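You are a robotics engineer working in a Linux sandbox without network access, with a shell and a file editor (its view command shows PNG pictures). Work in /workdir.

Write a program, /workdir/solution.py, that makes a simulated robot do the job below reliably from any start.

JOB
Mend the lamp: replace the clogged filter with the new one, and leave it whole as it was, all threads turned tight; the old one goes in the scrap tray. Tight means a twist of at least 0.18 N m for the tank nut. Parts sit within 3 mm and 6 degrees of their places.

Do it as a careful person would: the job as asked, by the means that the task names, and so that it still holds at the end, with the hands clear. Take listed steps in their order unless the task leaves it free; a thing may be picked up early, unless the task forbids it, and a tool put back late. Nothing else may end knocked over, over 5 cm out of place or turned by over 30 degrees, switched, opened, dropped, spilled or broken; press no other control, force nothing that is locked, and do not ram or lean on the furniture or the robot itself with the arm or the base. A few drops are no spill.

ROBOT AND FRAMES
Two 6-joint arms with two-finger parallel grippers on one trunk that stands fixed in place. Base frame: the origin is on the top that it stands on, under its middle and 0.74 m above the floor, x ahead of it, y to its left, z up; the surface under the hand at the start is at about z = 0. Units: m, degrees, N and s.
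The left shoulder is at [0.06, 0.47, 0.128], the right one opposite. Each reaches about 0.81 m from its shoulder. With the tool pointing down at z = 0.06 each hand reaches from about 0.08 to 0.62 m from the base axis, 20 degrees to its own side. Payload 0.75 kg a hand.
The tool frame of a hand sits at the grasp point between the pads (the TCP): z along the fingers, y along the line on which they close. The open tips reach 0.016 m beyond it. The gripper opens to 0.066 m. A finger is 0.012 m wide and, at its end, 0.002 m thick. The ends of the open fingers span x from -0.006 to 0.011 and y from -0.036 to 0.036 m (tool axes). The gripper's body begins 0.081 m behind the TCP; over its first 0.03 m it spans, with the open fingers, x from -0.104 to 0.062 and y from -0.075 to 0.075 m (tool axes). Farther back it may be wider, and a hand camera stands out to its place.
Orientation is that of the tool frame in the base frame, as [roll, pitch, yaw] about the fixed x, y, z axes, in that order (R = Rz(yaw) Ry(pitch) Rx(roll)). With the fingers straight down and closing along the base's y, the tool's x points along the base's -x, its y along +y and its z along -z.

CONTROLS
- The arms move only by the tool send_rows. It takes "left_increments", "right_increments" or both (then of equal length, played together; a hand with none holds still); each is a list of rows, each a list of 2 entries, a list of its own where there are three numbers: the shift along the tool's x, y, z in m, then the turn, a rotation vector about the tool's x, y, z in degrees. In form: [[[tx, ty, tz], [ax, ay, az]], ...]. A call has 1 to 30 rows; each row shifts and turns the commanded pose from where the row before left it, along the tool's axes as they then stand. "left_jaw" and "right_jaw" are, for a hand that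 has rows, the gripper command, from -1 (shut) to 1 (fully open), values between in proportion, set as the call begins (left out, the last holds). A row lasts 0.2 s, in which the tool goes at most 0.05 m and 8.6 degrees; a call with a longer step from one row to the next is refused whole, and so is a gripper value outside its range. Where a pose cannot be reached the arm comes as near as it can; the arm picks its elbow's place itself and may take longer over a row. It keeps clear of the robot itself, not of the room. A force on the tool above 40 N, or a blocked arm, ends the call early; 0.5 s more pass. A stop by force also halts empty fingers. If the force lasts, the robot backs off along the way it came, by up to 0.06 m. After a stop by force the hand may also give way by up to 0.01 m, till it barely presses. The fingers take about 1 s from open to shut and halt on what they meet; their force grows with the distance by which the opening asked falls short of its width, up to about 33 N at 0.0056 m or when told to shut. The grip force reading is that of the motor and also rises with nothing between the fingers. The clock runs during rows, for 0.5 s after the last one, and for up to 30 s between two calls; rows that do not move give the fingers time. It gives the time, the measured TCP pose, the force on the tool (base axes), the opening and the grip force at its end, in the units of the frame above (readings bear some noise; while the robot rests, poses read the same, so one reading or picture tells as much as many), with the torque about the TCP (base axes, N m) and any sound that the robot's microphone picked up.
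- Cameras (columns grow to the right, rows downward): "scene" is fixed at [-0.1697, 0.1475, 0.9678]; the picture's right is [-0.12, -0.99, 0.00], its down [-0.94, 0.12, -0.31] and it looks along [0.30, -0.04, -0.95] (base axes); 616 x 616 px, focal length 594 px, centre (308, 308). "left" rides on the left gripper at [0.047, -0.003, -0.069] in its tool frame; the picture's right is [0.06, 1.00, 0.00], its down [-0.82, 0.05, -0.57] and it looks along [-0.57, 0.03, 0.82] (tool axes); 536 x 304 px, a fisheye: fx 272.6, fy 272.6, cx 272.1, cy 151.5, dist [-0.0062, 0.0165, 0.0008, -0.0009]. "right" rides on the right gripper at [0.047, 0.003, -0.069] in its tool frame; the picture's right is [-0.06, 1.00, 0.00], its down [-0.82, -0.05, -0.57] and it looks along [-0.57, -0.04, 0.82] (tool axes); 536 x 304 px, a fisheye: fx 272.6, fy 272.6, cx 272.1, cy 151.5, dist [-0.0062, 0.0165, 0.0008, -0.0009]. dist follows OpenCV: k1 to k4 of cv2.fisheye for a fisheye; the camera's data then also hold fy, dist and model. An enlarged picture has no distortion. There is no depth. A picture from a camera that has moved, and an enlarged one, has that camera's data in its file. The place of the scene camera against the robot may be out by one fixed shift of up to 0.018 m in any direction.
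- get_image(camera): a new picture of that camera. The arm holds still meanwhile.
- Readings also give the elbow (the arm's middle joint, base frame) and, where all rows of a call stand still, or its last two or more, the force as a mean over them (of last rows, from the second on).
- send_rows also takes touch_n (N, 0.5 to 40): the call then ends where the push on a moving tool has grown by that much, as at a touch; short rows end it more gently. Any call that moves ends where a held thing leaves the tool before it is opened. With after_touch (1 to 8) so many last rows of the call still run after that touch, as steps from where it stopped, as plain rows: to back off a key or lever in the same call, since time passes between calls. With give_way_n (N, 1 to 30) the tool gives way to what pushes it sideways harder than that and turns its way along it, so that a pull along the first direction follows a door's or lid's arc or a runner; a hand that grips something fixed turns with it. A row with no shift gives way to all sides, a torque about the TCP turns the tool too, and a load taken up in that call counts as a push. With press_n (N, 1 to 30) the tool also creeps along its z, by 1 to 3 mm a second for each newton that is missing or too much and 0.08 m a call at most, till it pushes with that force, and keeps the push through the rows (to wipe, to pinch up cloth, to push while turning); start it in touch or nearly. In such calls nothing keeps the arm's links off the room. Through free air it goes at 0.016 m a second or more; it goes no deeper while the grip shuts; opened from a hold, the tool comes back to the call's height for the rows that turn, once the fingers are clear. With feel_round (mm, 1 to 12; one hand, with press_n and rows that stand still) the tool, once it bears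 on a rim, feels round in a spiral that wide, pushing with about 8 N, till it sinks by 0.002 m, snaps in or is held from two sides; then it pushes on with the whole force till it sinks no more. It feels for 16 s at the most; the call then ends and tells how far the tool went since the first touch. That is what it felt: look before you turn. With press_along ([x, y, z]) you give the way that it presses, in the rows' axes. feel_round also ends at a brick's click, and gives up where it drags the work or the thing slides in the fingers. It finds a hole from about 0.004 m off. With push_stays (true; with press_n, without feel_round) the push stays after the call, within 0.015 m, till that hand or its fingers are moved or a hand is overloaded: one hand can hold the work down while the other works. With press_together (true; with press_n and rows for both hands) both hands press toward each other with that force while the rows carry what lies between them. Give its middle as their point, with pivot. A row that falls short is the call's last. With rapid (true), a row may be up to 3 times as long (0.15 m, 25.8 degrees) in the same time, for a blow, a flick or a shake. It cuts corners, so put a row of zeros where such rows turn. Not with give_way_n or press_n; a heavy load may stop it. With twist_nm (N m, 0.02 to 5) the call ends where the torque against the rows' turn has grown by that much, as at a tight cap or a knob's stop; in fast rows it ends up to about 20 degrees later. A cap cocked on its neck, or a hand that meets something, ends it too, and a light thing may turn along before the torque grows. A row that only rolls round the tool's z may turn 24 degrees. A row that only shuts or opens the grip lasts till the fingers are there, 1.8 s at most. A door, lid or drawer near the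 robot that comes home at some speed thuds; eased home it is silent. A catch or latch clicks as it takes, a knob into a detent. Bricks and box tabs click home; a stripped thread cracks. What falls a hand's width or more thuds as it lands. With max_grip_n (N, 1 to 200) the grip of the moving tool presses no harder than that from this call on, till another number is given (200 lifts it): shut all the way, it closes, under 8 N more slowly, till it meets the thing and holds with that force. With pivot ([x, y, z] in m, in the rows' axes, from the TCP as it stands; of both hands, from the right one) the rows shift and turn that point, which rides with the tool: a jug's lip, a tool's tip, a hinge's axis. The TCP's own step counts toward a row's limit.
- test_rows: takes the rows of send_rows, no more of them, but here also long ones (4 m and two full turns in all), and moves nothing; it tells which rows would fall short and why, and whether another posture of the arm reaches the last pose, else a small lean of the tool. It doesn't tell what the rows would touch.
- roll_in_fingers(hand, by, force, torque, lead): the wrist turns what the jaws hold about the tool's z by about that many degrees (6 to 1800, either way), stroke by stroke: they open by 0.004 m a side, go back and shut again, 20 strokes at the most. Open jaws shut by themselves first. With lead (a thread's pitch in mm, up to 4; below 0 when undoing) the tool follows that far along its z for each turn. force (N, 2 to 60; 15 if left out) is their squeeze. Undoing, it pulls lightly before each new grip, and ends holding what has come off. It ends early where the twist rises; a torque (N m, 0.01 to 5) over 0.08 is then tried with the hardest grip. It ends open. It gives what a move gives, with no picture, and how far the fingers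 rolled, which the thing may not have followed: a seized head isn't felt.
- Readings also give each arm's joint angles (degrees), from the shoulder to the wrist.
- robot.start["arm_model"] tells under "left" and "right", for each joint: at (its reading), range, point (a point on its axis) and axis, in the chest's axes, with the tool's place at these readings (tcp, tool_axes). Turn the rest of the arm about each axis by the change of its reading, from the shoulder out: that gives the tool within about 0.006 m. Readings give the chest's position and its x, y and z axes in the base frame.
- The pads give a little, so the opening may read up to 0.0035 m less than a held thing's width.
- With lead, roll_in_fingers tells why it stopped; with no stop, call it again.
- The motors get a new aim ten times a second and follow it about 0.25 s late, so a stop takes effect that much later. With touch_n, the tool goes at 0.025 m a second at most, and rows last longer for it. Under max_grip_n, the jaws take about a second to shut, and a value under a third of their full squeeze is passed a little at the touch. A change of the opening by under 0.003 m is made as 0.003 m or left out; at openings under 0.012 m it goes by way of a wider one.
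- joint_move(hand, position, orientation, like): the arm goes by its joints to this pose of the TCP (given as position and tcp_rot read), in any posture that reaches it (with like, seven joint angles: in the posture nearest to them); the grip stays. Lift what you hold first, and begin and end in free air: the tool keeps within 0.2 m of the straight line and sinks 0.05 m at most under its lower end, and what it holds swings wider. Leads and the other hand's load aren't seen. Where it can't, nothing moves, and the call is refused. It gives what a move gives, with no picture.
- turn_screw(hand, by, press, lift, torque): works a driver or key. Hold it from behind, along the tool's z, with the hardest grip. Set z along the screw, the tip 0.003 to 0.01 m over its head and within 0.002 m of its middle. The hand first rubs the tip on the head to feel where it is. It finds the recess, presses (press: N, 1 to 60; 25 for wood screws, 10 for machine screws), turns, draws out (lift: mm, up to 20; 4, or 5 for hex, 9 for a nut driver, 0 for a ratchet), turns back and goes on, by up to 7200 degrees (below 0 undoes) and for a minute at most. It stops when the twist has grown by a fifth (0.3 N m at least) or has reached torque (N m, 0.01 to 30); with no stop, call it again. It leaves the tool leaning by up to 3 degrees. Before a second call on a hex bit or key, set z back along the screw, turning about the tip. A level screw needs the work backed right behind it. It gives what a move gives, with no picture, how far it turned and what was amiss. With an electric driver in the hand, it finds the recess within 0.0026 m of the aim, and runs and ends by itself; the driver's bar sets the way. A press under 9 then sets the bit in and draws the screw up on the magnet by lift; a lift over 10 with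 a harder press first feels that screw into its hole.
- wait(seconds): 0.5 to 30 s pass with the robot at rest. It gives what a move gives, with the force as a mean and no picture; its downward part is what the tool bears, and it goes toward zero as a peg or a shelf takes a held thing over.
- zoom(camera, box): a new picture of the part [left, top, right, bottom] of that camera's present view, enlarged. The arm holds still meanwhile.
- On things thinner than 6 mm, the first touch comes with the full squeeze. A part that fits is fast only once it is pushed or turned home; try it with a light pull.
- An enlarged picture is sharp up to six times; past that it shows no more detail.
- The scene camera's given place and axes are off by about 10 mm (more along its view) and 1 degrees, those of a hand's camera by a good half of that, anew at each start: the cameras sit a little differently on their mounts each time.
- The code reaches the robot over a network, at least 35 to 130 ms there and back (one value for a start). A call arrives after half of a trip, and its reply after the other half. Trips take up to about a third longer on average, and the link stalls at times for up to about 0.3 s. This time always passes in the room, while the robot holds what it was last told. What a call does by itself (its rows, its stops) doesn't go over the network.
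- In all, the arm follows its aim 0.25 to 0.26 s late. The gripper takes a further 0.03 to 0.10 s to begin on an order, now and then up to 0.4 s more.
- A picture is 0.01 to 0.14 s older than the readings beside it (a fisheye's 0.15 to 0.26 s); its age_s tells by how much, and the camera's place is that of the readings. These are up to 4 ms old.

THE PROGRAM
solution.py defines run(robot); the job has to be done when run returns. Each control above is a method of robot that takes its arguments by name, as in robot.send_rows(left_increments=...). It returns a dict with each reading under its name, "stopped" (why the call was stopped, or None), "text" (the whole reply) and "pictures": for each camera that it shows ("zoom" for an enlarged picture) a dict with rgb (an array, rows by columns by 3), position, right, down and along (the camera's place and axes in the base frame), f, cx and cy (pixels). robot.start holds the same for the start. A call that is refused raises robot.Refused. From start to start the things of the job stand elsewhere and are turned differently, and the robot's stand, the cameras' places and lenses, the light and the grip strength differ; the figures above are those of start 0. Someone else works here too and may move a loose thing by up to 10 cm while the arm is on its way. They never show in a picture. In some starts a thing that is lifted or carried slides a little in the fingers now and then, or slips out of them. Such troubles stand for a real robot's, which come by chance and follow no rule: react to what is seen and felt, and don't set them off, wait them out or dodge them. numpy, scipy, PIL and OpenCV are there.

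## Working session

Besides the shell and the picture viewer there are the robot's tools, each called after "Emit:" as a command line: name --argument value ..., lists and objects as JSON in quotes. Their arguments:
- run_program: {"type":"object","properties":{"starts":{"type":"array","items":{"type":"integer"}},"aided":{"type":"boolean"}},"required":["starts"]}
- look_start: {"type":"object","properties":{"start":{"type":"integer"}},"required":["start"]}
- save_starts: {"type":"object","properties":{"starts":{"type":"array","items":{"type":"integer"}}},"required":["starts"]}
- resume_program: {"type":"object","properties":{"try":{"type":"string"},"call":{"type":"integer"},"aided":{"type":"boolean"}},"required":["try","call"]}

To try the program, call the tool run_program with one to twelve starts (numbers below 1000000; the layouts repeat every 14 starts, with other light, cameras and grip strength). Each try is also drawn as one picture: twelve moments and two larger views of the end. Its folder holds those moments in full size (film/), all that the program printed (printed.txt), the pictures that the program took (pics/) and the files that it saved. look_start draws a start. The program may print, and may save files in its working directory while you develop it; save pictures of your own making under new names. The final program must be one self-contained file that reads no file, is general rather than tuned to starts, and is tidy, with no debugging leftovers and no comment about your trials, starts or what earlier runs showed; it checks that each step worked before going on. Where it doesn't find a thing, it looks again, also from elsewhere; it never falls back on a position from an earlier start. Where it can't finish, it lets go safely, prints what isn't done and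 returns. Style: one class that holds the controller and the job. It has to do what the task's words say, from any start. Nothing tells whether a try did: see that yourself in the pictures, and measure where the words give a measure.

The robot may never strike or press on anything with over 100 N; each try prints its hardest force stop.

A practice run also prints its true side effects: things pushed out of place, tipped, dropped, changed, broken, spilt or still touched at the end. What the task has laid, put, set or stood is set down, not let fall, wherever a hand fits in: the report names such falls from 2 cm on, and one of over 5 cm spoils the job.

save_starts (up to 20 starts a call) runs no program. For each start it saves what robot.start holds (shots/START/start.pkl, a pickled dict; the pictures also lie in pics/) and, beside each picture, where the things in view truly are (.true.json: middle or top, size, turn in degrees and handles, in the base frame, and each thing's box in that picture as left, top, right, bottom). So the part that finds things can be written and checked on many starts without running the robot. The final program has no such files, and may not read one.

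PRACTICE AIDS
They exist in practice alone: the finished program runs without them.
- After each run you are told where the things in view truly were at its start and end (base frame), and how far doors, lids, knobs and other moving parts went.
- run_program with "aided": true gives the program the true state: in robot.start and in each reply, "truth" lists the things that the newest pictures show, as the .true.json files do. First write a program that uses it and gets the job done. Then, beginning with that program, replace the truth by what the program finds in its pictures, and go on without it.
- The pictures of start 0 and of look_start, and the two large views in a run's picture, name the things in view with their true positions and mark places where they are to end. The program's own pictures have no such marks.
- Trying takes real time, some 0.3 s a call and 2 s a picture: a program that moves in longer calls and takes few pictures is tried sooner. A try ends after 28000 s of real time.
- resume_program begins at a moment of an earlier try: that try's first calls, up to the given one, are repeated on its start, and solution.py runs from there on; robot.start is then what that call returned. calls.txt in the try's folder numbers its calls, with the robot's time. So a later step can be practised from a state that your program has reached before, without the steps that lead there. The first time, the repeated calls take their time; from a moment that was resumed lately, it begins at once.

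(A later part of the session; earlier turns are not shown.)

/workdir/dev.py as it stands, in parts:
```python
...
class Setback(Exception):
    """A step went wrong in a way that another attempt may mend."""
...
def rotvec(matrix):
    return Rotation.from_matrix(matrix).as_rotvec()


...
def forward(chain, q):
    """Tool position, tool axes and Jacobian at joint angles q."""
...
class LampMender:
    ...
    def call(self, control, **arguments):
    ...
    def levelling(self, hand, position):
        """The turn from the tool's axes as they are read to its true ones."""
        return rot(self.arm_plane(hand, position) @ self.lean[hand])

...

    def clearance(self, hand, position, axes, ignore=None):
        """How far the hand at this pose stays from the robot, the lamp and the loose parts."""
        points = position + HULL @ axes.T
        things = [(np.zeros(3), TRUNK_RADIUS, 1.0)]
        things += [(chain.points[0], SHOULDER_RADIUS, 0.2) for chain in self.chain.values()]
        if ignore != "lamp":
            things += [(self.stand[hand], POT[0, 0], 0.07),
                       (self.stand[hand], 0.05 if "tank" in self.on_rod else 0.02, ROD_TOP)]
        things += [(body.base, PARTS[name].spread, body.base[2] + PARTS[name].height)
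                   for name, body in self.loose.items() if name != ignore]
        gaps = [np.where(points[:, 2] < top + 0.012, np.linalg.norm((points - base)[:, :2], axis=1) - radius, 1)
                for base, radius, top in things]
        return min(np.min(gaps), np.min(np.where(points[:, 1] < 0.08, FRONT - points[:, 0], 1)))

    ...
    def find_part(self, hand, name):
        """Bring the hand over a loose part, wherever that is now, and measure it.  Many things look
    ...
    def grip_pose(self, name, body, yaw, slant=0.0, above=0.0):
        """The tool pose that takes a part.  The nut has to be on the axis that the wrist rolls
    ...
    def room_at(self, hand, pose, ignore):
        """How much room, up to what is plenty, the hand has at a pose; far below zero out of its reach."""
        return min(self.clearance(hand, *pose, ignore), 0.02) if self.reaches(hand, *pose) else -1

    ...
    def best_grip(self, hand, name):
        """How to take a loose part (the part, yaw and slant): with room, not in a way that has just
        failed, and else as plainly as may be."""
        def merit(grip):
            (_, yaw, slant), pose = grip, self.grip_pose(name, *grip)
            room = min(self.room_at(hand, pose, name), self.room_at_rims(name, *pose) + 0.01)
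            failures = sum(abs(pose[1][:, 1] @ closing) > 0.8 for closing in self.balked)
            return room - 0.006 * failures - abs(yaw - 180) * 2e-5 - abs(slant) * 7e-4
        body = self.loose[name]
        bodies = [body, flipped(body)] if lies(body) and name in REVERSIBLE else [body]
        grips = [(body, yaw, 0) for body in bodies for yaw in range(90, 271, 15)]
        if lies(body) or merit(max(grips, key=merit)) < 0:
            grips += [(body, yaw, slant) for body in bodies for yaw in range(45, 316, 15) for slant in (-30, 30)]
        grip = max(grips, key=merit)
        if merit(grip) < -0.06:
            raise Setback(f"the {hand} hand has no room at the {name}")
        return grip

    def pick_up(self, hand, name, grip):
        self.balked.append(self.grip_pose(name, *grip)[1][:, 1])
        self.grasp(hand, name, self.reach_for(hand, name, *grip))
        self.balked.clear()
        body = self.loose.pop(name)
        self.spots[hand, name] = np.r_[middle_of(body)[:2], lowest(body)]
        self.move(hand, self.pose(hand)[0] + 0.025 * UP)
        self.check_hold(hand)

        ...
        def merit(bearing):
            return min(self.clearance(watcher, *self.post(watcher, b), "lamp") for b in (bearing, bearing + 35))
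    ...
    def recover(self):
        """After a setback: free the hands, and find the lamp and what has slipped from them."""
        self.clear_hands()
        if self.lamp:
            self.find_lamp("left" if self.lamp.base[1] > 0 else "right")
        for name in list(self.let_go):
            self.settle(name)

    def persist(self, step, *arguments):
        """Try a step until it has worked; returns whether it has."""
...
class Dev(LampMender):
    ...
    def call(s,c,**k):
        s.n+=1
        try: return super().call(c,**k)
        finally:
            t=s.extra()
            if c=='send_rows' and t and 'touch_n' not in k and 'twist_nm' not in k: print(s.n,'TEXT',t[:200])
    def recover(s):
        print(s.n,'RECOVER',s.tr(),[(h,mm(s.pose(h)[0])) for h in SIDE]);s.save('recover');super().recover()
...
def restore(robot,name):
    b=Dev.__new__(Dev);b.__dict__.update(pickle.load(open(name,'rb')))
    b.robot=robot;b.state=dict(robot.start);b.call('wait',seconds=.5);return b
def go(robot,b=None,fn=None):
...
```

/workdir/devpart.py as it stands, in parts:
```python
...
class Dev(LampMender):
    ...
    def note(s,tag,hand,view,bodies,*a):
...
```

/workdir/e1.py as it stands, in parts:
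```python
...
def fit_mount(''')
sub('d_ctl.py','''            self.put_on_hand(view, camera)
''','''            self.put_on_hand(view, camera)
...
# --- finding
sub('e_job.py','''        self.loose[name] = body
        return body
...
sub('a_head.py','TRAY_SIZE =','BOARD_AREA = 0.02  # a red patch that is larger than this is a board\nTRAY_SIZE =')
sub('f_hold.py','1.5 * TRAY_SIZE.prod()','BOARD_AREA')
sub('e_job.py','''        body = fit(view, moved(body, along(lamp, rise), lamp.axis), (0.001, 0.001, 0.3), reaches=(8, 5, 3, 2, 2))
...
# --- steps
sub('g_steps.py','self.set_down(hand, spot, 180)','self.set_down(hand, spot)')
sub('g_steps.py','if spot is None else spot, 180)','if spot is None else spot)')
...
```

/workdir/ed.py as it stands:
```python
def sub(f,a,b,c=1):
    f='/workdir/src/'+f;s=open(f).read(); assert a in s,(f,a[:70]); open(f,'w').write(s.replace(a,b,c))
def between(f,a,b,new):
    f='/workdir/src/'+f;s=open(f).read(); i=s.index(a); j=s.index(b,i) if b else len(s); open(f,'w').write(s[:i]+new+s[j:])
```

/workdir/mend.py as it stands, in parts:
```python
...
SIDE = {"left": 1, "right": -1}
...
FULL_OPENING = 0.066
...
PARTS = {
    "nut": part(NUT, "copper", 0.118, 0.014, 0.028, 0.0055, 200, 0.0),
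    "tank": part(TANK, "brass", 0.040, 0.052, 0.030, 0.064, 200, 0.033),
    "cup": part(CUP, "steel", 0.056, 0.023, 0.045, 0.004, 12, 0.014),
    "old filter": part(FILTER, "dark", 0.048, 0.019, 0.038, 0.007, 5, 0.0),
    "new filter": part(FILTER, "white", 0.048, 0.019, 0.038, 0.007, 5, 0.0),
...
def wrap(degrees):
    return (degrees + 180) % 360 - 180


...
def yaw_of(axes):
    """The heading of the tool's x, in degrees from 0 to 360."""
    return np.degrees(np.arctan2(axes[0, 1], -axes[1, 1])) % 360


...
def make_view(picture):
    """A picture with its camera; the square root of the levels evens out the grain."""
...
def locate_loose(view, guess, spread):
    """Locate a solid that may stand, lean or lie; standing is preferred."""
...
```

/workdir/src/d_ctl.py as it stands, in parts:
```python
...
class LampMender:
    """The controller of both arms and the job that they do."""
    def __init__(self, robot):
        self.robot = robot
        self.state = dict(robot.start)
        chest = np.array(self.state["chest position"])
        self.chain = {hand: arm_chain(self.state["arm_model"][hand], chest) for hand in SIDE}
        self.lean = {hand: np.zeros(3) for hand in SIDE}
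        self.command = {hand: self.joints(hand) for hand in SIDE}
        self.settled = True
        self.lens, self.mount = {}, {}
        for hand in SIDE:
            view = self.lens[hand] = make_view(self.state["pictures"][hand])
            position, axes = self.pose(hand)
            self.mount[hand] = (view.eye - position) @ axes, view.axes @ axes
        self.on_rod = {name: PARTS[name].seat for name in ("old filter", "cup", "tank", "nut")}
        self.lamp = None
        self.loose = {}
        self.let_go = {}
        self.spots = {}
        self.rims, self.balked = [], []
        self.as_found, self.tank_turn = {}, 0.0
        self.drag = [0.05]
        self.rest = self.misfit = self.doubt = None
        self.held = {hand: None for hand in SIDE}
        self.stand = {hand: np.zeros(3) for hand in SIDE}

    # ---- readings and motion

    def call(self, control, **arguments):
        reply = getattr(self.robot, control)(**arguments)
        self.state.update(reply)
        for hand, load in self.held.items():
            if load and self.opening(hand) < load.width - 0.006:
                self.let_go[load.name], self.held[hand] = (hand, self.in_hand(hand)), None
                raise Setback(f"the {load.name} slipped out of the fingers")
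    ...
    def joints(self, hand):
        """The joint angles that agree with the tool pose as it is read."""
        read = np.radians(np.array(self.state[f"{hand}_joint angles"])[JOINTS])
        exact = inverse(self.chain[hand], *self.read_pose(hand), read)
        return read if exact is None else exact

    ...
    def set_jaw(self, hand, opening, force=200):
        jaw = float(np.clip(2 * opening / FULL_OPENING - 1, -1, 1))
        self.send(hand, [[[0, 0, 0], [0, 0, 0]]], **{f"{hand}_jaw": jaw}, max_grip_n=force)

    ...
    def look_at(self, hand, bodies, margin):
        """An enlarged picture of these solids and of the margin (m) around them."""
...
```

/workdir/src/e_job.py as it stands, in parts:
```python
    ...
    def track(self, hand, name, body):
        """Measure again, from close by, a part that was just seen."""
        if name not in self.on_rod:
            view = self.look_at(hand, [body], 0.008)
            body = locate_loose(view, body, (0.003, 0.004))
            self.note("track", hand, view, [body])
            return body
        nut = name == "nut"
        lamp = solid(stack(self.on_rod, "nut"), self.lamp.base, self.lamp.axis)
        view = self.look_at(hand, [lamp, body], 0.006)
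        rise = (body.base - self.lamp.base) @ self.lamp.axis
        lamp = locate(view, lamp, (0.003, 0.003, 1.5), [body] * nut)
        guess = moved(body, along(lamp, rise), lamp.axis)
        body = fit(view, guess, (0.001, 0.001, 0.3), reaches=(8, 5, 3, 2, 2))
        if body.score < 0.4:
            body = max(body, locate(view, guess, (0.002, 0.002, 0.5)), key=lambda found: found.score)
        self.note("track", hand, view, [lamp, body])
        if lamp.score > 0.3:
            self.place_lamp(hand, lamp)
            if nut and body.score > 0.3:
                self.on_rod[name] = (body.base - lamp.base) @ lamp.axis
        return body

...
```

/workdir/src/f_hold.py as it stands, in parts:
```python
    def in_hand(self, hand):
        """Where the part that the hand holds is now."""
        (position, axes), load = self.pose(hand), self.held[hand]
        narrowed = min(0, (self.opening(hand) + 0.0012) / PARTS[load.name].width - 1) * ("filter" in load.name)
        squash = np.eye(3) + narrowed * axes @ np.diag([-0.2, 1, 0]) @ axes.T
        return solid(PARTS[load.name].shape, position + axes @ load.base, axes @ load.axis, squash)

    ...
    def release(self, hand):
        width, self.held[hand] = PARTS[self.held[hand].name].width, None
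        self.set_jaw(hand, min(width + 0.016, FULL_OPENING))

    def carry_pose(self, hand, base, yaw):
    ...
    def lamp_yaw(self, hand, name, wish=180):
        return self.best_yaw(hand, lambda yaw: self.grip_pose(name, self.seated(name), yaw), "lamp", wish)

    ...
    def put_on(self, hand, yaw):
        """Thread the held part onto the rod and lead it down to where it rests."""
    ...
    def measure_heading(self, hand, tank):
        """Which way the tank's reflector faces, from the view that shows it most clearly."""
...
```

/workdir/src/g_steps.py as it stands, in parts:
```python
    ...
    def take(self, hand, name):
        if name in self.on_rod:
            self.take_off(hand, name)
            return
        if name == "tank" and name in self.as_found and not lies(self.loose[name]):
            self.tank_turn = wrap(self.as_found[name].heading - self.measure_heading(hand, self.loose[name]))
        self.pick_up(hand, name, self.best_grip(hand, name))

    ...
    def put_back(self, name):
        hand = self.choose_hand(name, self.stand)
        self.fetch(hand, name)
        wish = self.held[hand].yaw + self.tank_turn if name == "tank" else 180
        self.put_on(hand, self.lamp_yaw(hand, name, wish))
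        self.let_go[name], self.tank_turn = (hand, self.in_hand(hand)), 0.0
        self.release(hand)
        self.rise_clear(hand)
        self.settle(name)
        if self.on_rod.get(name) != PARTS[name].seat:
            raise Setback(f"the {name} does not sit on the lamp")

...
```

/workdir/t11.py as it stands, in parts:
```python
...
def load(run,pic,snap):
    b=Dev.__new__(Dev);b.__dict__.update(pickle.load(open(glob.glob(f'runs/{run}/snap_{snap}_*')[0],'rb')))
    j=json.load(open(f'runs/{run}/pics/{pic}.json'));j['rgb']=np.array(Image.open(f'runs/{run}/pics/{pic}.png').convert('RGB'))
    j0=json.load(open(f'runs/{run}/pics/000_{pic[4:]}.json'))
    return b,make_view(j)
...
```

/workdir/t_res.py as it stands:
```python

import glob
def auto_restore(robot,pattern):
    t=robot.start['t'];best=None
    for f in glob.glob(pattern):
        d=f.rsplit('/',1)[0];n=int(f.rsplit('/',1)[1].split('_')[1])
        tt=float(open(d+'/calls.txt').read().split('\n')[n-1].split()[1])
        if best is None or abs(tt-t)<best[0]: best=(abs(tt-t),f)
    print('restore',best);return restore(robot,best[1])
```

```bash
cd /workdir && awk '/FAULT/{f=1} f' runs/045_start148/log.txt | cut -c1-170 | head -60
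```

```text
306 FAULT Setback injected nut [179.8 -14.7 149.8]
Setback: the nut slipped out of the fingers.
308 RECOVER cart 197 17 64 y-21 t0; watk 195 12 79 y-21 t0; tant 74 -28 7 y-34 t0; filr 28 198 21 y174 t0; [('left', array([201.9, 188.2, 141.6])), ('right', array([179.5
317 n67 recognise l | 0.62 [199.6  17.4   2. ] t[-0.3 -0.1] lamp 0.97
321 n68 recognise l | 0.65 [187.1  14.7   0.3] t[2.3 0.8] lamp 1.0
322 n69 sits l | 0.67 [187.1  14.7   0.3] t[2.3 0.8] | 0.31 [196.6  17.2 125.1] t[2.3 0.9] 125.1 0.0
327 n70 recognise l | 0.66 [188.3  19.5  -0.3] t[ 2.3 -0.2] lamp 0.97
328 n71 sits l | 0.68 [188.3  19.6  -0.3] t[ 2.4 -0.2] | 0.31 [192.5  20.  116.2] t[ 2.3 -0.2] 116.55 0.17
333 n72 recognise r | 0.25 [162.2   0.5  19.4] t[49.8 28.2] nut 0.73
335 n73 recognise r | 0.19 [213.9  -3.7  22.8] t[0.1 0.1] nut 0.66
336 n74 recognise r | 0.18 [216.3  -3.8  21.3] t[-0.2  0.4] nut 0.74
337 n75 recognise r | 0.19 [219.2  -4.   15.7] t[0.1 0.4] nut 0.82
341 n76 recognise r | 0.11 [  98.4 -342.   -15.9] t[-0.  0.] nut 0.84
342 n77 recognise r | 0.29 [   8.8 -313.2   16.2] t[-56.4   9.8] nut 0.36
343 n78 recognise r | 0.12 [ 120.6 -322.6  -19.3] t[-0. -0.] nut 0.63
344 n79 recognise r | 0.16 [  45.4 -135.6   -5.2] t[0. 0.] nut 0.39
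345 n80 recognise r | 0.22 [  20.1 -257.5    4.2] t[-55.8  13.2] nut 0.42
346 n81 recognise r | 0.44 [   5.8 -321.5    8.8] t[-55.9  11.8] nut 0.41
347 n82 recognise r | 0.37 [  16.9 -268.1    4.4] t[-55.8  12. ] nut 0.24
348 n83 recognise r | 0.54 [  11.5 -289.7   -5.3] t[-55.8  12.1] nut 0.27
351 n84 recognise r | 0.29 [  10.9 -317.3   -3.1] t[ -5.4 -57. ] nut 0.25
356 n85 recognise l | 0.27 [271.4 170.5  -6.7] t[-0.  -0.1] nut 0.92
357 n86 recognise l | 0.27 [275.2 281.2 -16.4] t[0.1 0. ] nut 0.97
358 n87 recognise l | 0.10 [ 97.  301.4 -22.2] t[ 0.1 -0. ] nut 0.94
359 n88 recognise l | 0.19 [284.4 275.5  14.9] t[-0.1  0. ] nut 0.99
360 n89 recognise l | 0.24 [260.8 276.1   4.1] t[0.1 0.1] nut 0.94
361 n90 recognise l | 0.24 [303.  288.9  15.7] t[-7.6 56.8] nut 0.2
362 n91 recognise l | 0.28 [310.5 179.1  15.6] t[ 24.8 -51.6] nut 0.89
363 n92 recognise l | 0.26 [270.4 170.8  -5. ] t[-0.1 -0.2] nut 0.91
367 n93 recognise r | 0.66 [ 80.8 -21.4   3.4] t[ 0.5 -0.4] nut 0.91
370 n94 recognise r | 0.71 [ 71.6 -23.9   0.5] t[ 0.1 -0. ] nut 0.81
377 n95 recognise r | 0.71 [ 71.5 -24.4   0.5] t[ 0.1 -0. ] nut 0.71
380 TEXT right hand out of reach, approached as far as the arm can: row 10 (row 10: the arm would meet the robot's body; short by 0.011 m and 6.0 degrees)
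382 n96 track r | 0.70 [ 71.1 -23.8  -0.1] t[ 0.6 -0. ]
   miss [  2.3  -0.8 -25.9] 13.01
383 TEXT right hand out of reach, approached as far as the arm can: row 2 (row 2: the arm would meet the robot's body; short by 0.004 m and 2.0 degrees)
385 n97 track r | 0.68 [ 71.  -23.7  -0.1] t[ 0.6 -0.1]
   miss [  2.3  -1.  -25.5] 12.71
386 TEXT right hand out of reach, approached as far as the arm can: row 2 (row 2: the arm would meet the robot's body; short by 0.004 m and 2.0 degrees)
388 n98 track r | 0.70 [ 70.8 -23.9  -0.1] t[ 0.7 -0. ]
   miss [  2.3  -0.5 -24.2] 12.72
389 TEXT right hand out of reach, approached as far as the arm can: row 2 (row 2: the arm would meet the robot's body; short by 0.003 m and 2.0 degrees)
391 n99 track r | 0.67 [ 70.9 -23.8  -0. ] t[ 0.6 -0. ]
   miss [  2.4  -0.1 -24.1] 12.72
392 TEXT right hand out of reach, approached as far as the arm can: row 2 (row 2: the arm would meet the robot's body; short by 0.004 m and 2.0 degrees)
394 n100 track r | 0.69 [ 70.9 -23.8   0. ] t[ 0.6 -0.1]
   miss [  2.4  -0.1 -24.1] 12.72
395 TEXT right hand out of reach, approached as far as the arm can: row 2 (row 2: the arm would meet the robot's body; short by 0.004 m and 2.0 degrees)
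397 n101 track r | 0.69 [ 71.1 -23.9   0.1] t[ 0.7 -0. ]
   miss [  2.4   0.6 -23.7] 13.02
398 TEXT right hand out of reach, approached as far as the arm can: row 2 (row 2: the arm would meet the robot's body; short by 0.006 m and 3.0 degrees)
400 n102 track r | 0.66 [ 71.1 -23.9   0.2] t[ 0.6 -0. ]
   miss [  2.4   0.6 -23.5] 13.02
401 TEXT right hand out of reach, approached as far as the arm can: row 2 (row 2: the arm would meet the robot's body; short by 0.006 m and 3.0 degrees)
Setback: the right hand does not get to the nut.
401 RECOVER cart 197 17 64 y-21 t0; watk 195 12 79 y-21 t0; tant 74 -28 7 y-34 t0; filr 28 198 21 y174 t0; [('left', array([ 50.7, 218.8, 242.5])), ('right', array([ 69.2
409 n103 recognise l | 0.62 [199.8  17.4   1.7] t[-0.3 -0.1] lamp 0.97
413 n104 recognise r | 0.67 [ 71.7 -24.3   0.5] t[0.1 0. ] nut 0.72
420 n105 recognise r | 0.71 [ 71.7 -24.2   0.2] t[0. 0.] nut 0.71
423 TEXT right hand out of reach, approached as far as the arm can: row 10 (row 10: the arm would meet the robot's body; short by 0.011 m and 6.0 degrees)
```

```bash
cd /workdir && cat > t_main.py <<'E'
def run(robot):
    b=restore(robot,'/workdir/runs/045_start148/snap_401_recover.pkl')
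    def f():
        b.recover()
        for hand in ('right','left'):
            body=b.find_part(hand,'nut');first=True
            for slant in (0,-30,30):
                for yaw in range(45,316,15):
                    pose=b.grip_pose('nut',body,yaw,slant)
                    room=b.room_at(hand,pose,'nut')
                    if room<-0.03: continue
                    p0,R0=forward(b.chain[hand],b.command[hand])[:2]
                    rows=[[(R0.T@(pose[0]-p0)).tolist(),np.degrees(rotvec(R0.T@b.levelling(hand,pose[0]).T@pose[1])).tolist()]]
                    r=robot.test_rows(**{hand+'_increments':rows})
                    if first: print({k:v for k,v in r.items() if k!='pictures'});first=False
                    print(hand,slant,yaw,round(room*1000),r['text'][:150].replace('\n',' '))
    go(robot,b,f)
E
cat dev.py t_res.py t_main.py > solution.py
```

```text
(no output)
```

Emit:
resume_program --try "045_start148" --call 401

```text
start 148: the program crashed; ended at 555 s after 0 calls; force stops 0; side effects: none; picture: runs/046_start148/film.png
truly, at the start (base frame, m): carbide pot middle [0.199, 0.018, 0.064], turned -25.0 degrees; filter middle [0.028, 0.198, 0.021], turned 174.0 degrees; water tank middle [0.197, 0.013, 0.079], turned -25.0 degrees; tank nut middle [0.199, 0.018, 0.125], turned -25.0 degrees; scrap tray top [0.293, 0.214, 0.004], turned -88.0 degrees; scrap tray middle [0.293, 0.214, 0.011], turned -88.0 degrees; carbide lamp parts board middle [0.069, 0.243, 0.005], turned -100.0 degrees; carbide lamp parts board middle [0.13, -0.243, 0.005], turned -100.0 degrees; carbide lamp leaflet middle [0.433, -0.138, 0.133], turned -83.0 degrees
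truly, at the end (base frame, m): carbide pot middle [0.197, 0.017, 0.064], turned -21.0 degrees; filter middle [0.028, 0.198, 0.021], turned 174.0 degrees; water tank middle [0.195, 0.012, 0.079], turned -21.0 degrees; tank nut middle [0.074, -0.028, 0.007], turned -34.0 degrees; scrap tray top [0.293, 0.214, 0.004], turned -88.0 degrees; carbide lamp parts board middle [0.13, -0.243, 0.005], turned -100.0 degrees; carbide lamp parts board middle [0.069, 0.243, 0.005], turned -100.0 degrees; scrap tray middle [0.293, 0.214, 0.011], turned -88.0 degrees; carbide lamp leaflet middle [0.433, -0.138, 0.133], turned -83.0 degrees
Traceback (most recent call last):
  File "solution.py", line 1997, in run
    b=restore(robot,'/workdir/runs/045_start148/snap_401_recover.pkl')
  File "solution.py", line 1967, in restore
    b=Dev.__new__(Dev);b.__dict__.update(pickle.load(open(name,'rb')))
                                                     ~~~~^^^^^^^^^^^
FileNotFoundError: [Errno 2] No such file or directory: '/workdir/runs/045_start148/snap_401_recover.pkl'
```

```bash
cd /workdir && cut -c1-420 runs/046_start148/log.txt | head -70
```

```text
cut: runs/046_start148/log.txt: No such file or directory
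```

```bash
cd /workdir && ls runs/045_start148/*.pkl; sed -i 's/snap_401_/snap_402_/' t_main.py; cat dev.py t_res.py t_main.py > solution.py
```

```text
runs/045_start148/snap_309_recover.pkl
runs/045_start148/snap_39_the_lamp.pkl
runs/045_start148/snap_402_recover.pkl
runs/045_start148/snap_445_recover.pkl
runs/045_start148/snap_488_recover.pkl
runs/045_start148/snap_49_w_filter.pkl
runs/045_start148/snap_531_recover.pkl
```

Emit:
resume_program --try "045_start148" --call 402

```text
start 148: the program ran to its end; ended at 591 s after 85 calls; force stops 0; side effects: none; picture: runs/047_start148/film.png
truly, at the start (base frame, m): carbide pot middle [0.199, 0.018, 0.064], turned -25.0 degrees; filter middle [0.028, 0.198, 0.021], turned 174.0 degrees; water tank middle [0.197, 0.013, 0.079], turned -25.0 degrees; tank nut middle [0.199, 0.018, 0.125], turned -25.0 degrees; scrap tray top [0.293, 0.214, 0.004], turned -88.0 degrees; scrap tray middle [0.293, 0.214, 0.011], turned -88.0 degrees; carbide lamp parts board middle [0.069, 0.243, 0.005], turned -100.0 degrees; carbide lamp parts board middle [0.13, -0.243, 0.005], turned -100.0 degrees; carbide lamp leaflet middle [0.433, -0.138, 0.133], turned -83.0 degrees
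truly, at the end (base frame, m): carbide pot middle [0.197, 0.017, 0.064], turned -21.0 degrees; filter middle [0.028, 0.198, 0.021], turned 174.0 degrees; water tank middle [0.195, 0.012, 0.079], turned -21.0 degrees; tank nut middle [0.074, -0.028, 0.007], turned -34.0 degrees; scrap tray top [0.293, 0.214, 0.004], turned -88.0 degrees; carbide lamp parts board middle [0.13, -0.243, 0.005], turned -100.0 degrees; carbide lamp parts board middle [0.069, 0.243, 0.005], turned -100.0 degrees; carbide lamp leaflet middle [0.433, -0.138, 0.133], turned -83.0 degrees; scrap tray middle [0.293, 0.214, 0.011], turned -88.0 degrees
```

```bash
cd /workdir && cut -c1-420 runs/047_start148/log.txt | head -70
```

```text
403 RECOVER  [('left', array([ 50.7, 218.7, 242.4])), ('right', array([ 69.1, -24.7,  63.6]))]
410 n103 recognise l | 0.63 [199.6  17.2   1.7] t[-0.3 -0.1] lamp 0.97
414 n104 recognise r | 0.72 [ 71.7 -24.6   0.3] t[0.1 0.1] nut 0.72
{'stopped': None, 'text': "right hand would fall short: row 1 (row 1: the arm would meet the robot's body; short by 0.045 m and 22.0 degrees; no clear posture reaches the last pose from here)", 'right hand would fall short': "row 1 (row 1: the arm would meet the robot's body; short by 0.045 m and 22.0 degrees; no clear posture reaches the last pose from here)"}
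right 0 105 -7 right hand would fall short: row 1 (row 1: the arm would meet the robot's body; short by 0.045 m and 22.0 degrees; no clear posture reaches the last p
right 0 120 -17 right hand would fall short: row 1 (row 1: the arm would meet the robot's body; short by 0.035 m and 14.0 degrees; no clear posture reaches the last p
right 0 135 -23 right hand would fall short: row 1 (row 1: the arm would meet the robot's body; short by 0.013 m and 4.0 degrees; no clear posture reaches the last po
right 0 150 -24 right hand would fall short: row 1 (row 1: the arm would meet the robot's body; short by 0.03 m and 6.0 degrees; no clear posture reaches the last pos
right 0 180 -29 right hand would fall short: row 1 (row 1: the arm would meet the robot's body; short by 0.029 m and 0.0 degrees; no clear posture reaches the last po
right 0 195 -25 right hand would fall short: row 1 (row 1: the arm would meet the robot's body; short by 0.042 m and 4.0 degrees; no clear posture reaches the last po
right 0 210 -21 right hand would fall short: row 1 (row 1: the arm would meet the robot's body; short by 0.044 m and 8.0 degrees; no clear posture reaches the last po
right 0 225 -26 right hand would fall short: row 1 (row 1: the arm would meet the robot's body; short by 0.057 m and 16.0 degrees; no clear posture reaches the last p
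right 0 255 -25 right hand would fall short: row 1 (row 1: the arm would meet the robot's body; short by 0.077 m and 35.0 degrees; no clear posture reaches the last p
right 0 270 -12 right hand would fall short: row 1 (row 1: the arm would meet the robot's body; short by 0.082 m and 46.0 degrees; no clear posture reaches the last p
right 0 285 -16 right hand would fall short: row 1 (row 1: the arm would meet the robot's body; short by 0.085 m and 55.0 degrees; no clear posture reaches the last p
right 0 300 -16 right hand would fall short: row 1 (row 1: the arm would meet the robot's body; short by 0.087 m and 65.0 degrees; no clear posture reaches the last p
right 0 315 -11 right hand would fall short: row 1 (row 1: the arm would meet the robot's body; short by 0.091 m and 76.0 degrees; no clear posture reaches the last p
right -30 105 6 right hand would fall short: row 1 (row 1: the arm would meet the robot's body; short by 0.043 m and 21.0 degrees; no clear posture reaches the last p
right -30 120 10 right hand would fall short: row 1 (row 1: the arm would meet the robot's body; short by 0.033 m and 14.0 degrees; no clear posture reaches the last p
right -30 135 -5 every row is in reach
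right -30 150 -23 every row is in reach
right -30 225 -23 right hand would fall short: row 1 (row 1: the arm would meet the robot's body; short by 0.044 m and 15.0 degrees; no clear posture reaches the last p
right -30 255 -20 right hand would fall short: row 1 (row 1: the arm would meet the robot's body; short by 0.075 m and 37.0 degrees; no clear posture reaches the last p
right -30 270 -8 right hand would fall short: row 1 (row 1: the arm would meet the robot's body; short by 0.084 m and 50.0 degrees; no clear posture reaches the last p
right -30 285 -21 right hand would fall short: row 1 (row 1: the arm would meet the robot's body; short by 0.089 m and 60.0 degrees; no clear posture reaches the last p
right -30 300 -15 right hand would fall short: row 1 (row 1: the arm would meet the robot's body; short by 0.09 m and 69.0 degrees; no clear posture reaches the last po
right -30 315 -10 right hand would fall short: row 1 (row 1: the arm would meet the robot's body; short by 0.099 m and 85.0 degrees; no clear posture reaches the last p
right 30 105 -21 right hand would fall short: row 1 (row 1: the arm would meet the robot's body; short by 0.06 m and 30.0 degrees; no clear posture reaches the last po
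right 30 120 -15 right hand would fall short: row 1 (row 1: the arm would meet the robot's body; short by 0.055 m and 23.0 degrees; no clear posture reaches the last p
right 30 135 -17 right hand would fall short: row 1 (row 1: the arm would meet the robot's body; short by 0.105 m and 36.0 degrees; no clear posture reaches the last p
right 30 150 -22 right hand would fall short: row 1 (row 1: the arm would meet the robot's body; short by 0.104 m and 27.0 degrees; no clear posture reaches the last p
right 30 165 -21 right hand would fall short: row 1 (row 1: the arm would meet the robot's body; short by 0.104 m and 22.0 degrees; no clear posture reaches the last p
right 30 180 -24 right hand would fall short: row 1 (row 1: the arm would meet the robot's body; short by 0.1 m and 19.0 degrees; no clear posture reaches the last pos
right 30 195 -15 right hand would fall short: row 1 (row 1: the arm would meet the robot's body; short by 0.06 m and 12.0 degrees; no clear posture reaches the last po
right 30 210 -19 right hand would fall short: row 1 (row 1: the arm would meet the robot's body; short by 0.068 m and 18.0 degrees; no clear posture reaches the last p
right 30 225 -16 right hand would fall short: row 1 (row 1: the arm would meet the robot's body; short by 0.076 m and 26.0 degrees; no clear posture reaches the last p
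right 30 240 -20 right hand would fall short: row 1 (row 1: the arm would meet the robot's body; short by 0.084 m and 35.0 degrees; no clear posture reaches the last p
right 30 255 -20 right hand would fall short: row 1 (row 1: the arm would meet the robot's body; short by 0.089 m and 44.0 degrees; no clear posture reaches the last p
right 30 270 -13 right hand would fall short: row 1 (row 1: the arm would meet the robot's body; short by 0.083 m and 49.0 degrees; no clear posture reaches the last p
right 30 285 -18 right hand would fall short: row 1 (row 1: the arm would meet the robot's body; short by 0.077 m and 52.0 degrees; no clear posture reaches the last p
right 30 300 -10 right hand would fall short: row 1 (row 1: the arm would meet the robot's body; short by 0.075 m and 57.0 degrees; another posture of the arm reaches 
right 30 315 -5 right hand would fall short: row 1 (row 1: the arm would meet the robot's body; short by 0.041 m and 36.0 degrees; another posture of the arm reaches 
419 n105 recognise l | 0.73 [ 77.2 -28.    2.2] t[-0. -0.] nut 0.75
{'stopped': None, 'text': "left hand would fall short: row 1 (row 1: the arm would meet the robot's body; short by 0.065 m and 56.0 degrees; no clear posture reaches the last pose from here)", 'left hand would fall short': "row 1 (row 1: the arm would meet the robot's body; short by 0.065 m and 56.0 degrees; no clear posture reaches the last pose from here)"}
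left 0 45 -15 left hand would fall short: row 1 (row 1: the arm would meet the robot's body; short by 0.065 m and 56.0 degrees; no clear posture reaches the last po
left 0 60 -15 left hand would fall short: row 1 (row 1: the arm would meet the robot's body; short by 0.058 m and 43.0 degrees; no clear posture reaches the last po
left 0 75 -20 left hand would fall short: row 1 (row 1: the arm would meet the robot's body; short by 0.048 m and 32.0 degrees; no clear posture reaches the last po
left 0 90 -6 left hand would fall short: row 1 (row 1: the arm would meet the robot's body; short by 0.043 m and 24.0 degrees; no clear posture reaches the last po
left 0 105 -13 left hand would fall short: row 1 (row 1: the arm would meet the robot's body; short by 0.033 m and 15.0 degrees; no clear posture reaches the last po
left 0 120 -15 left hand would fall short: row 1 (row 1: the arm would meet the robot's body; short by 0.011 m and 4.0 degrees; no clear posture reaches the last pos
left 0 135 -17 every row is in reach
left 0 150 -18 left hand would fall short: row 1 (row 1: the arm would meet the robot's body; short by 0.008 m and 1.0 degrees; no clear posture reaches the last pos
left 0 195 -21 left hand would fall short: row 1 (row 1: the arm would meet the robot's body; short by 0.026 m and 2.0 degrees; no clear posture reaches the last pos
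left 0 210 -21 left hand would fall short: row 1 (row 1: the arm would meet the robot's body; short by 0.043 m and 8.0 degrees; no clear posture reaches the last pos
left 0 225 -28 left hand would fall short: row 1 (row 1: the arm would meet the robot's body; short by 0.054 m and 14.0 degrees; no clear posture reaches the last po
left 0 255 -20 left hand would fall short: row 1 (row 1: the arm would meet the robot's body; short by 0.07 m and 33.0 degrees; no clear posture reaches the last pos
left -30 45 -16 left hand would fall short: row 1 (row 1: the arm would meet the robot's body; short by 0.061 m and 53.0 degrees; no clear posture reaches the last po
left -30 135 -6 every row is in reach
left -30 150 -23 every row is in reach
left -30 225 -24 left hand would fall short: row 1 (row 1: the arm would meet the robot's body; short by 0.041 m and 14.0 degrees; no clear posture reaches the last po
left -30 255 -16 left hand would fall short: row 1 (row 1: the arm would meet the robot's body; short by 0.067 m and 34.0 degrees; no clear posture reaches the last po
left 30 45 -26 left hand would fall short: row 1 (row 1: the arm would meet the robot's body; short by 0.06 m and 52.0 degrees; no clear posture reaches the last pos
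left 30 75 -23 left hand would fall short: row 1 (row 1: the arm would meet the robot's body; short by 0.066 m and 46.0 degrees; no clear posture reaches the last po
left 30 90 -9 left hand would fall short: row 1 (row 1: the arm would meet the robot's body; short by 0.058 m and 35.0 degrees; no clear posture reaches the last po
left 30 105 -22 left hand would fall short: row 1 (row 1: the arm would meet the robot's body; short by 0.051 m and 26.0 degrees; no clear posture reaches the last po
left 30 120 -9 left hand would fall short: row 1 (row 1: the arm would meet the robot's body; short by 0.097 m and 41.0 degrees; no clear posture reaches the last po
left 30 135 -14 left hand would fall short: row 1 (row 1: the arm would meet the robot's body; short by 0.1 m and 34.0 degrees; no clear posture reaches the last pose
left 30 150 -17 left hand would fall short: row 1 (row 1: the arm would meet the robot's body; short by 0.101 m and 27.0 degrees; no clear posture reaches the last po
left 30 165 -16 left hand would fall short: row 1 (row 1: the arm would meet the robot's body; short by 0.096 m and 21.0 degrees; no clear posture reaches the last po
left 30 180 -18 left hand would fall short: row 1 (row 1: the arm would meet the robot's body; short by 0.049 m and 10.0 degrees; no clear posture reaches the last po
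```

```bash
cd /workdir && python3 - <<'E'
from ed import *
sub('d_ctl.py','''    def clearance(self''','''    def permitted(self, hand, position, axes):
        """Whether the robot, which keeps clear of itself, would take the hand to a pose."""
        start, turn, _ = forward(self.chain[hand], self.command[hand])
        spin = rotvec(turn.T @ self.levelling(hand, position).T @ axes)
        rows = [[((position - start) @ turn).tolist(), np.degrees(spin).tolist()]]
        return "fall short" not in self.call("test_rows", **{f"{hand}_increments": rows})["text"]

    def clearance(self''')
between('f_hold.py','''        grips = [(body, yaw, 0) for body in bodies''','''    def pick_up''','''        grips = [(body, yaw, 0) for body in bodies for yaw in range(90, 271, 15)]
        grips += [(body, yaw, slant) for body in bodies for yaw in range(45, 316, 15) for slant in (-30, 30)]
        for grip in sorted(grips, key=merit, reverse=True):
            if merit(grip) > -0.06 and self.permitted(hand, *self.grip_pose(name, *grip)):
                return grip
        raise Setback(f"the {hand} hand has no room at the {name}")

''')
E
sh build.sh; python3 lint.py
cat > t_main.py <<'E'
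def run(robot):
    b=restore(robot,'/workdir/runs/045_start148/snap_402_recover.pkl')
    def f():
        b.recover();print('Setback? put',b.persist(b.put_aside,'nut'))
    go(robot,b,f)
E
cat dev.py t_res.py t_main.py > solution.py
```

```text
undefined set()
undefined attrs set()
unused set()
long []
```

Emit:
resume_program --try "045_start148" --call 402

```text
start 148: the program ran to its end; ended at 617 s after 60 calls; force stops 0; side effects: none; picture: runs/048_start148/film.png
truly, at the start (base frame, m): carbide pot middle [0.199, 0.018, 0.064], turned -25.0 degrees; filter middle [0.028, 0.198, 0.021], turned 174.0 degrees; water tank middle [0.197, 0.013, 0.079], turned -25.0 degrees; tank nut middle [0.199, 0.018, 0.125], turned -25.0 degrees; scrap tray top [0.293, 0.214, 0.004], turned -88.0 degrees; scrap tray middle [0.293, 0.214, 0.011], turned -88.0 degrees; carbide lamp parts board middle [0.069, 0.243, 0.005], turned -100.0 degrees; carbide lamp parts board middle [0.13, -0.243, 0.005], turned -100.0 degrees; carbide lamp leaflet middle [0.433, -0.138, 0.133], turned -83.0 degrees
truly, at the end (base frame, m): carbide pot middle [0.197, 0.017, 0.064], turned -21.0 degrees; filter middle [0.028, 0.198, 0.021], turned 174.0 degrees; water tank middle [0.196, 0.011, 0.079], turned -12.0 degrees; tank nut middle [0.114, -0.24, 0.017], turned 16.0 degrees; scrap tray top [0.293, 0.214, 0.004], turned -88.0 degrees; carbide lamp parts board middle [0.13, -0.243, 0.005], turned -100.0 degrees; carbide lamp parts board middle [0.069, 0.243, 0.005], turned -100.0 degrees; scrap tray middle [0.293, 0.214, 0.011], turned -88.0 degrees; carbide lamp leaflet middle [0.433, -0.138, 0.133], turned -83.0 degrees
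Setback? put True
```

```bash
cd /workdir && cut -c1-170 runs/048_start148/log.txt | head -50
```

```text
403 RECOVER  [('left', array([ 50.7, 218.7, 242.4])), ('right', array([ 69.1, -24.7,  63.6]))]
410 n103 recognise l | 0.62 [199.4  17.1   1.7] t[-0.3 -0. ] lamp 0.97
414 n104 recognise r | 0.72 [ 71.8 -24.5   0.1] t[0. 0.] nut 0.72
421 n105 recognise r | 0.71 [ 71.8 -24.1   0.4] t[0.1 0. ] nut 0.73
439 n106 track r | 0.82 [ 69.6 -26.4  -1.5] t[1.2 0.6]
   miss [-1.8 -4.1 -3.3] 1.27
442 n107 track r | 0.83 [ 70.1 -26.5  -2. ] t[1.1 0.5]
   miss [ 0.4  1.1 -2.1] 1.16
445 n108 track r | 0.86 [ 70.1 -26.1  -1.8] t[0.5 0.4]
   miss [-1.  -0.9 -1.3] 0.5
448 n109 track r | 0.86 [ 69.8 -26.2  -2. ] t[0.4 0.3]
   miss [-0.  -0.3 -0.6] 0.86
452 n110 hold r | 0.80 [ 67.1 -30.4  22. ] t[1.2 1.7] [-0.7  0.5  0.2]
457 n111 hold r | 0.83 [ 114.  -241.4   30.6] t[-0.1  0.4] [ 0.1 -0.3 -0.6]
458 touch r p [ 122.4 -240.1   31.6] F [4.5 4.  0.3] Tz 0.07 w 26.3 g 33 -2.68 stopped in row 10 
462 n112 recognise r | 0.74 [ 113.6 -241.1    8.2] t[-0.   0.1] nut 0.24
Setback? put True
```

```bash
cd /workdir && grep -n "tank_turn" src/*.py && python3 - <<'E'
from ed import *
sub('d_ctl.py','''        self.as_found, self.tank_turn = {}, 0.0
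''','''        self.as_found = {}
        self.turned = dict.fromkeys(PARTS, 0.0)
''')
sub('f_hold.py','''        width, self.held[hand] = PARTS[self.held[hand].name].width, None
        self.set_jaw(hand, min(width + 0.016, FULL_OPENING))
''','''        load, self.held[hand] = self.held[hand], None
        self.turned[load.name] += yaw_of(self.pose(hand)[1]) - load.yaw
        self.set_jaw(hand, min(PARTS[load.name].width + 0.016, FULL_OPENING))
''')
sub('g_steps.py','''            self.tank_turn = wrap(self.as_found[name].heading - self.measure_heading(hand, self.loose[name]))
''','''            self.turned[name] = self.measure_heading(hand, self.loose[name]) - self.as_found[name].heading
''')
sub('g_steps.py','''        wish = self.held[hand].yaw + self.tank_turn if name == "tank" else 180
        self.put_on(hand, self.lamp_yaw(hand, name, wish))
        self.let_go[name], self.tank_turn = (hand, self.in_hand(hand)), 0.0
''','''        wish = 180 if name == "new filter" else self.held[hand].yaw - wrap(self.turned[name])
        self.put_on(hand, self.lamp_yaw(hand, name, wish))
        self.let_go[name] = hand, self.in_hand(hand)
''')
between('d_ctl.py','''        self.lean = {hand''','''    # ---- readings and motion''','''        self.lean = {hand: np.zeros(3) for hand in SIDE}  # the error in the tool's attitude as it is read
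        self.command = {hand: self.joints(hand) for hand in SIDE}
        self.settled = True
        self.lens, self.mount = {}, {}
        for hand in SIDE:
            view = self.lens[hand] = make_view(self.state["pictures"][hand])
            position, axes = self.pose(hand)
            self.mount[hand] = (view.eye - position) @ axes, view.axes @ axes
        self.lamp = None  # as it was last seen from above
        self.rest = None  # the same, as the watching hand sees it
        self.stand = {hand: np.zeros(3) for hand in SIDE}  # its place, as each arm reads it
        self.as_found = {}  # its place and heading before the nut and the tank came off
        self.on_rod = {name: PARTS[name].seat for name in ("old filter", "cup", "tank", "nut")}
        self.held = {hand: None for hand in SIDE}
        self.loose = {}  # the parts on the table
        self.let_go = {}  # the parts that have left the fingers and have not been seen since
        self.spots = {}  # where a hand can stand its part in a setback
        self.turned = dict.fromkeys(PARTS, 0.0)  # how far the hands have turned each part
        self.rims = []  # the edges of boards and tray near the part that is to be taken
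        self.balked = []  # the closing directions of the grips that have just failed
        self.misfit = self.doubt = None  # of the held part against the rod, with its covariance
        self.drag = [0.05]  # the twists that it took to turn the loose nut

''')
sub('e_job.py','''            view = self.look_at(hand, [body], 0.008)
            body = locate_loose(view, body, (0.003, 0.004))
            self.note("track", hand, view, [body])
            return body
''','''            return locate_loose(self.look_at(hand, [body], 0.008), body, (0.003, 0.004))
''')
E
cat >> devpart.py <<'E'
def _track(s,hand,name,body):
    loose=name not in s.on_rod;b=LampMender.track(s,hand,name,body)
    if loose: s.note('track',hand,s.lastview[0],[b])
    return b
def _look(s,*a):
    v=LampMender.look_at(s,*a);Dev.lastview=[v];return v
Dev.track=_track;Dev.look_at=_look
E
sh build.sh; python3 lint.py; grep -n "def calibrate" -A18 src/d_ctl.py
```

```text
src/d_ctl.py:25:        self.as_found, self.tank_turn = {}, 0.0
src/g_steps.py:47:            self.tank_turn = wrap(self.as_found[name].heading - self.measure_heading(hand, self.loose[name]))
src/g_steps.py:82:        wish = self.held[hand].yaw + self.tank_turn if name == "tank" else 180
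src/g_steps.py:84:        self.let_go[name], self.tank_turn = (hand, self.in_hand(hand)), 0.0
undefined set()
undefined attrs set()
unused set()
long []
304:    def calibrate(self, hand):
305-        """Find where the hand's camera really sits from the look of its own fingers."""
306-        views, openings = [], []
307-        width, height = self.lens[hand].free.shape[::-1]
308-        for opening in (0.02, 0.045, FULL_OPENING):
309-            self.set_jaw(hand, opening)
310-            views.append(self.snap(hand, [width // 2 - 130, 10, width // 2 + 130, 270]))
311-            views[-1].eye, views[-1].axes = self.mount[hand]
312-            openings.append(self.opening(hand))
313-        met = fit_mount(views, openings)
314-        if met > 0.7:
315-            self.mount[hand] = views[0].eye, views[0].axes
316-        return met
317-
```

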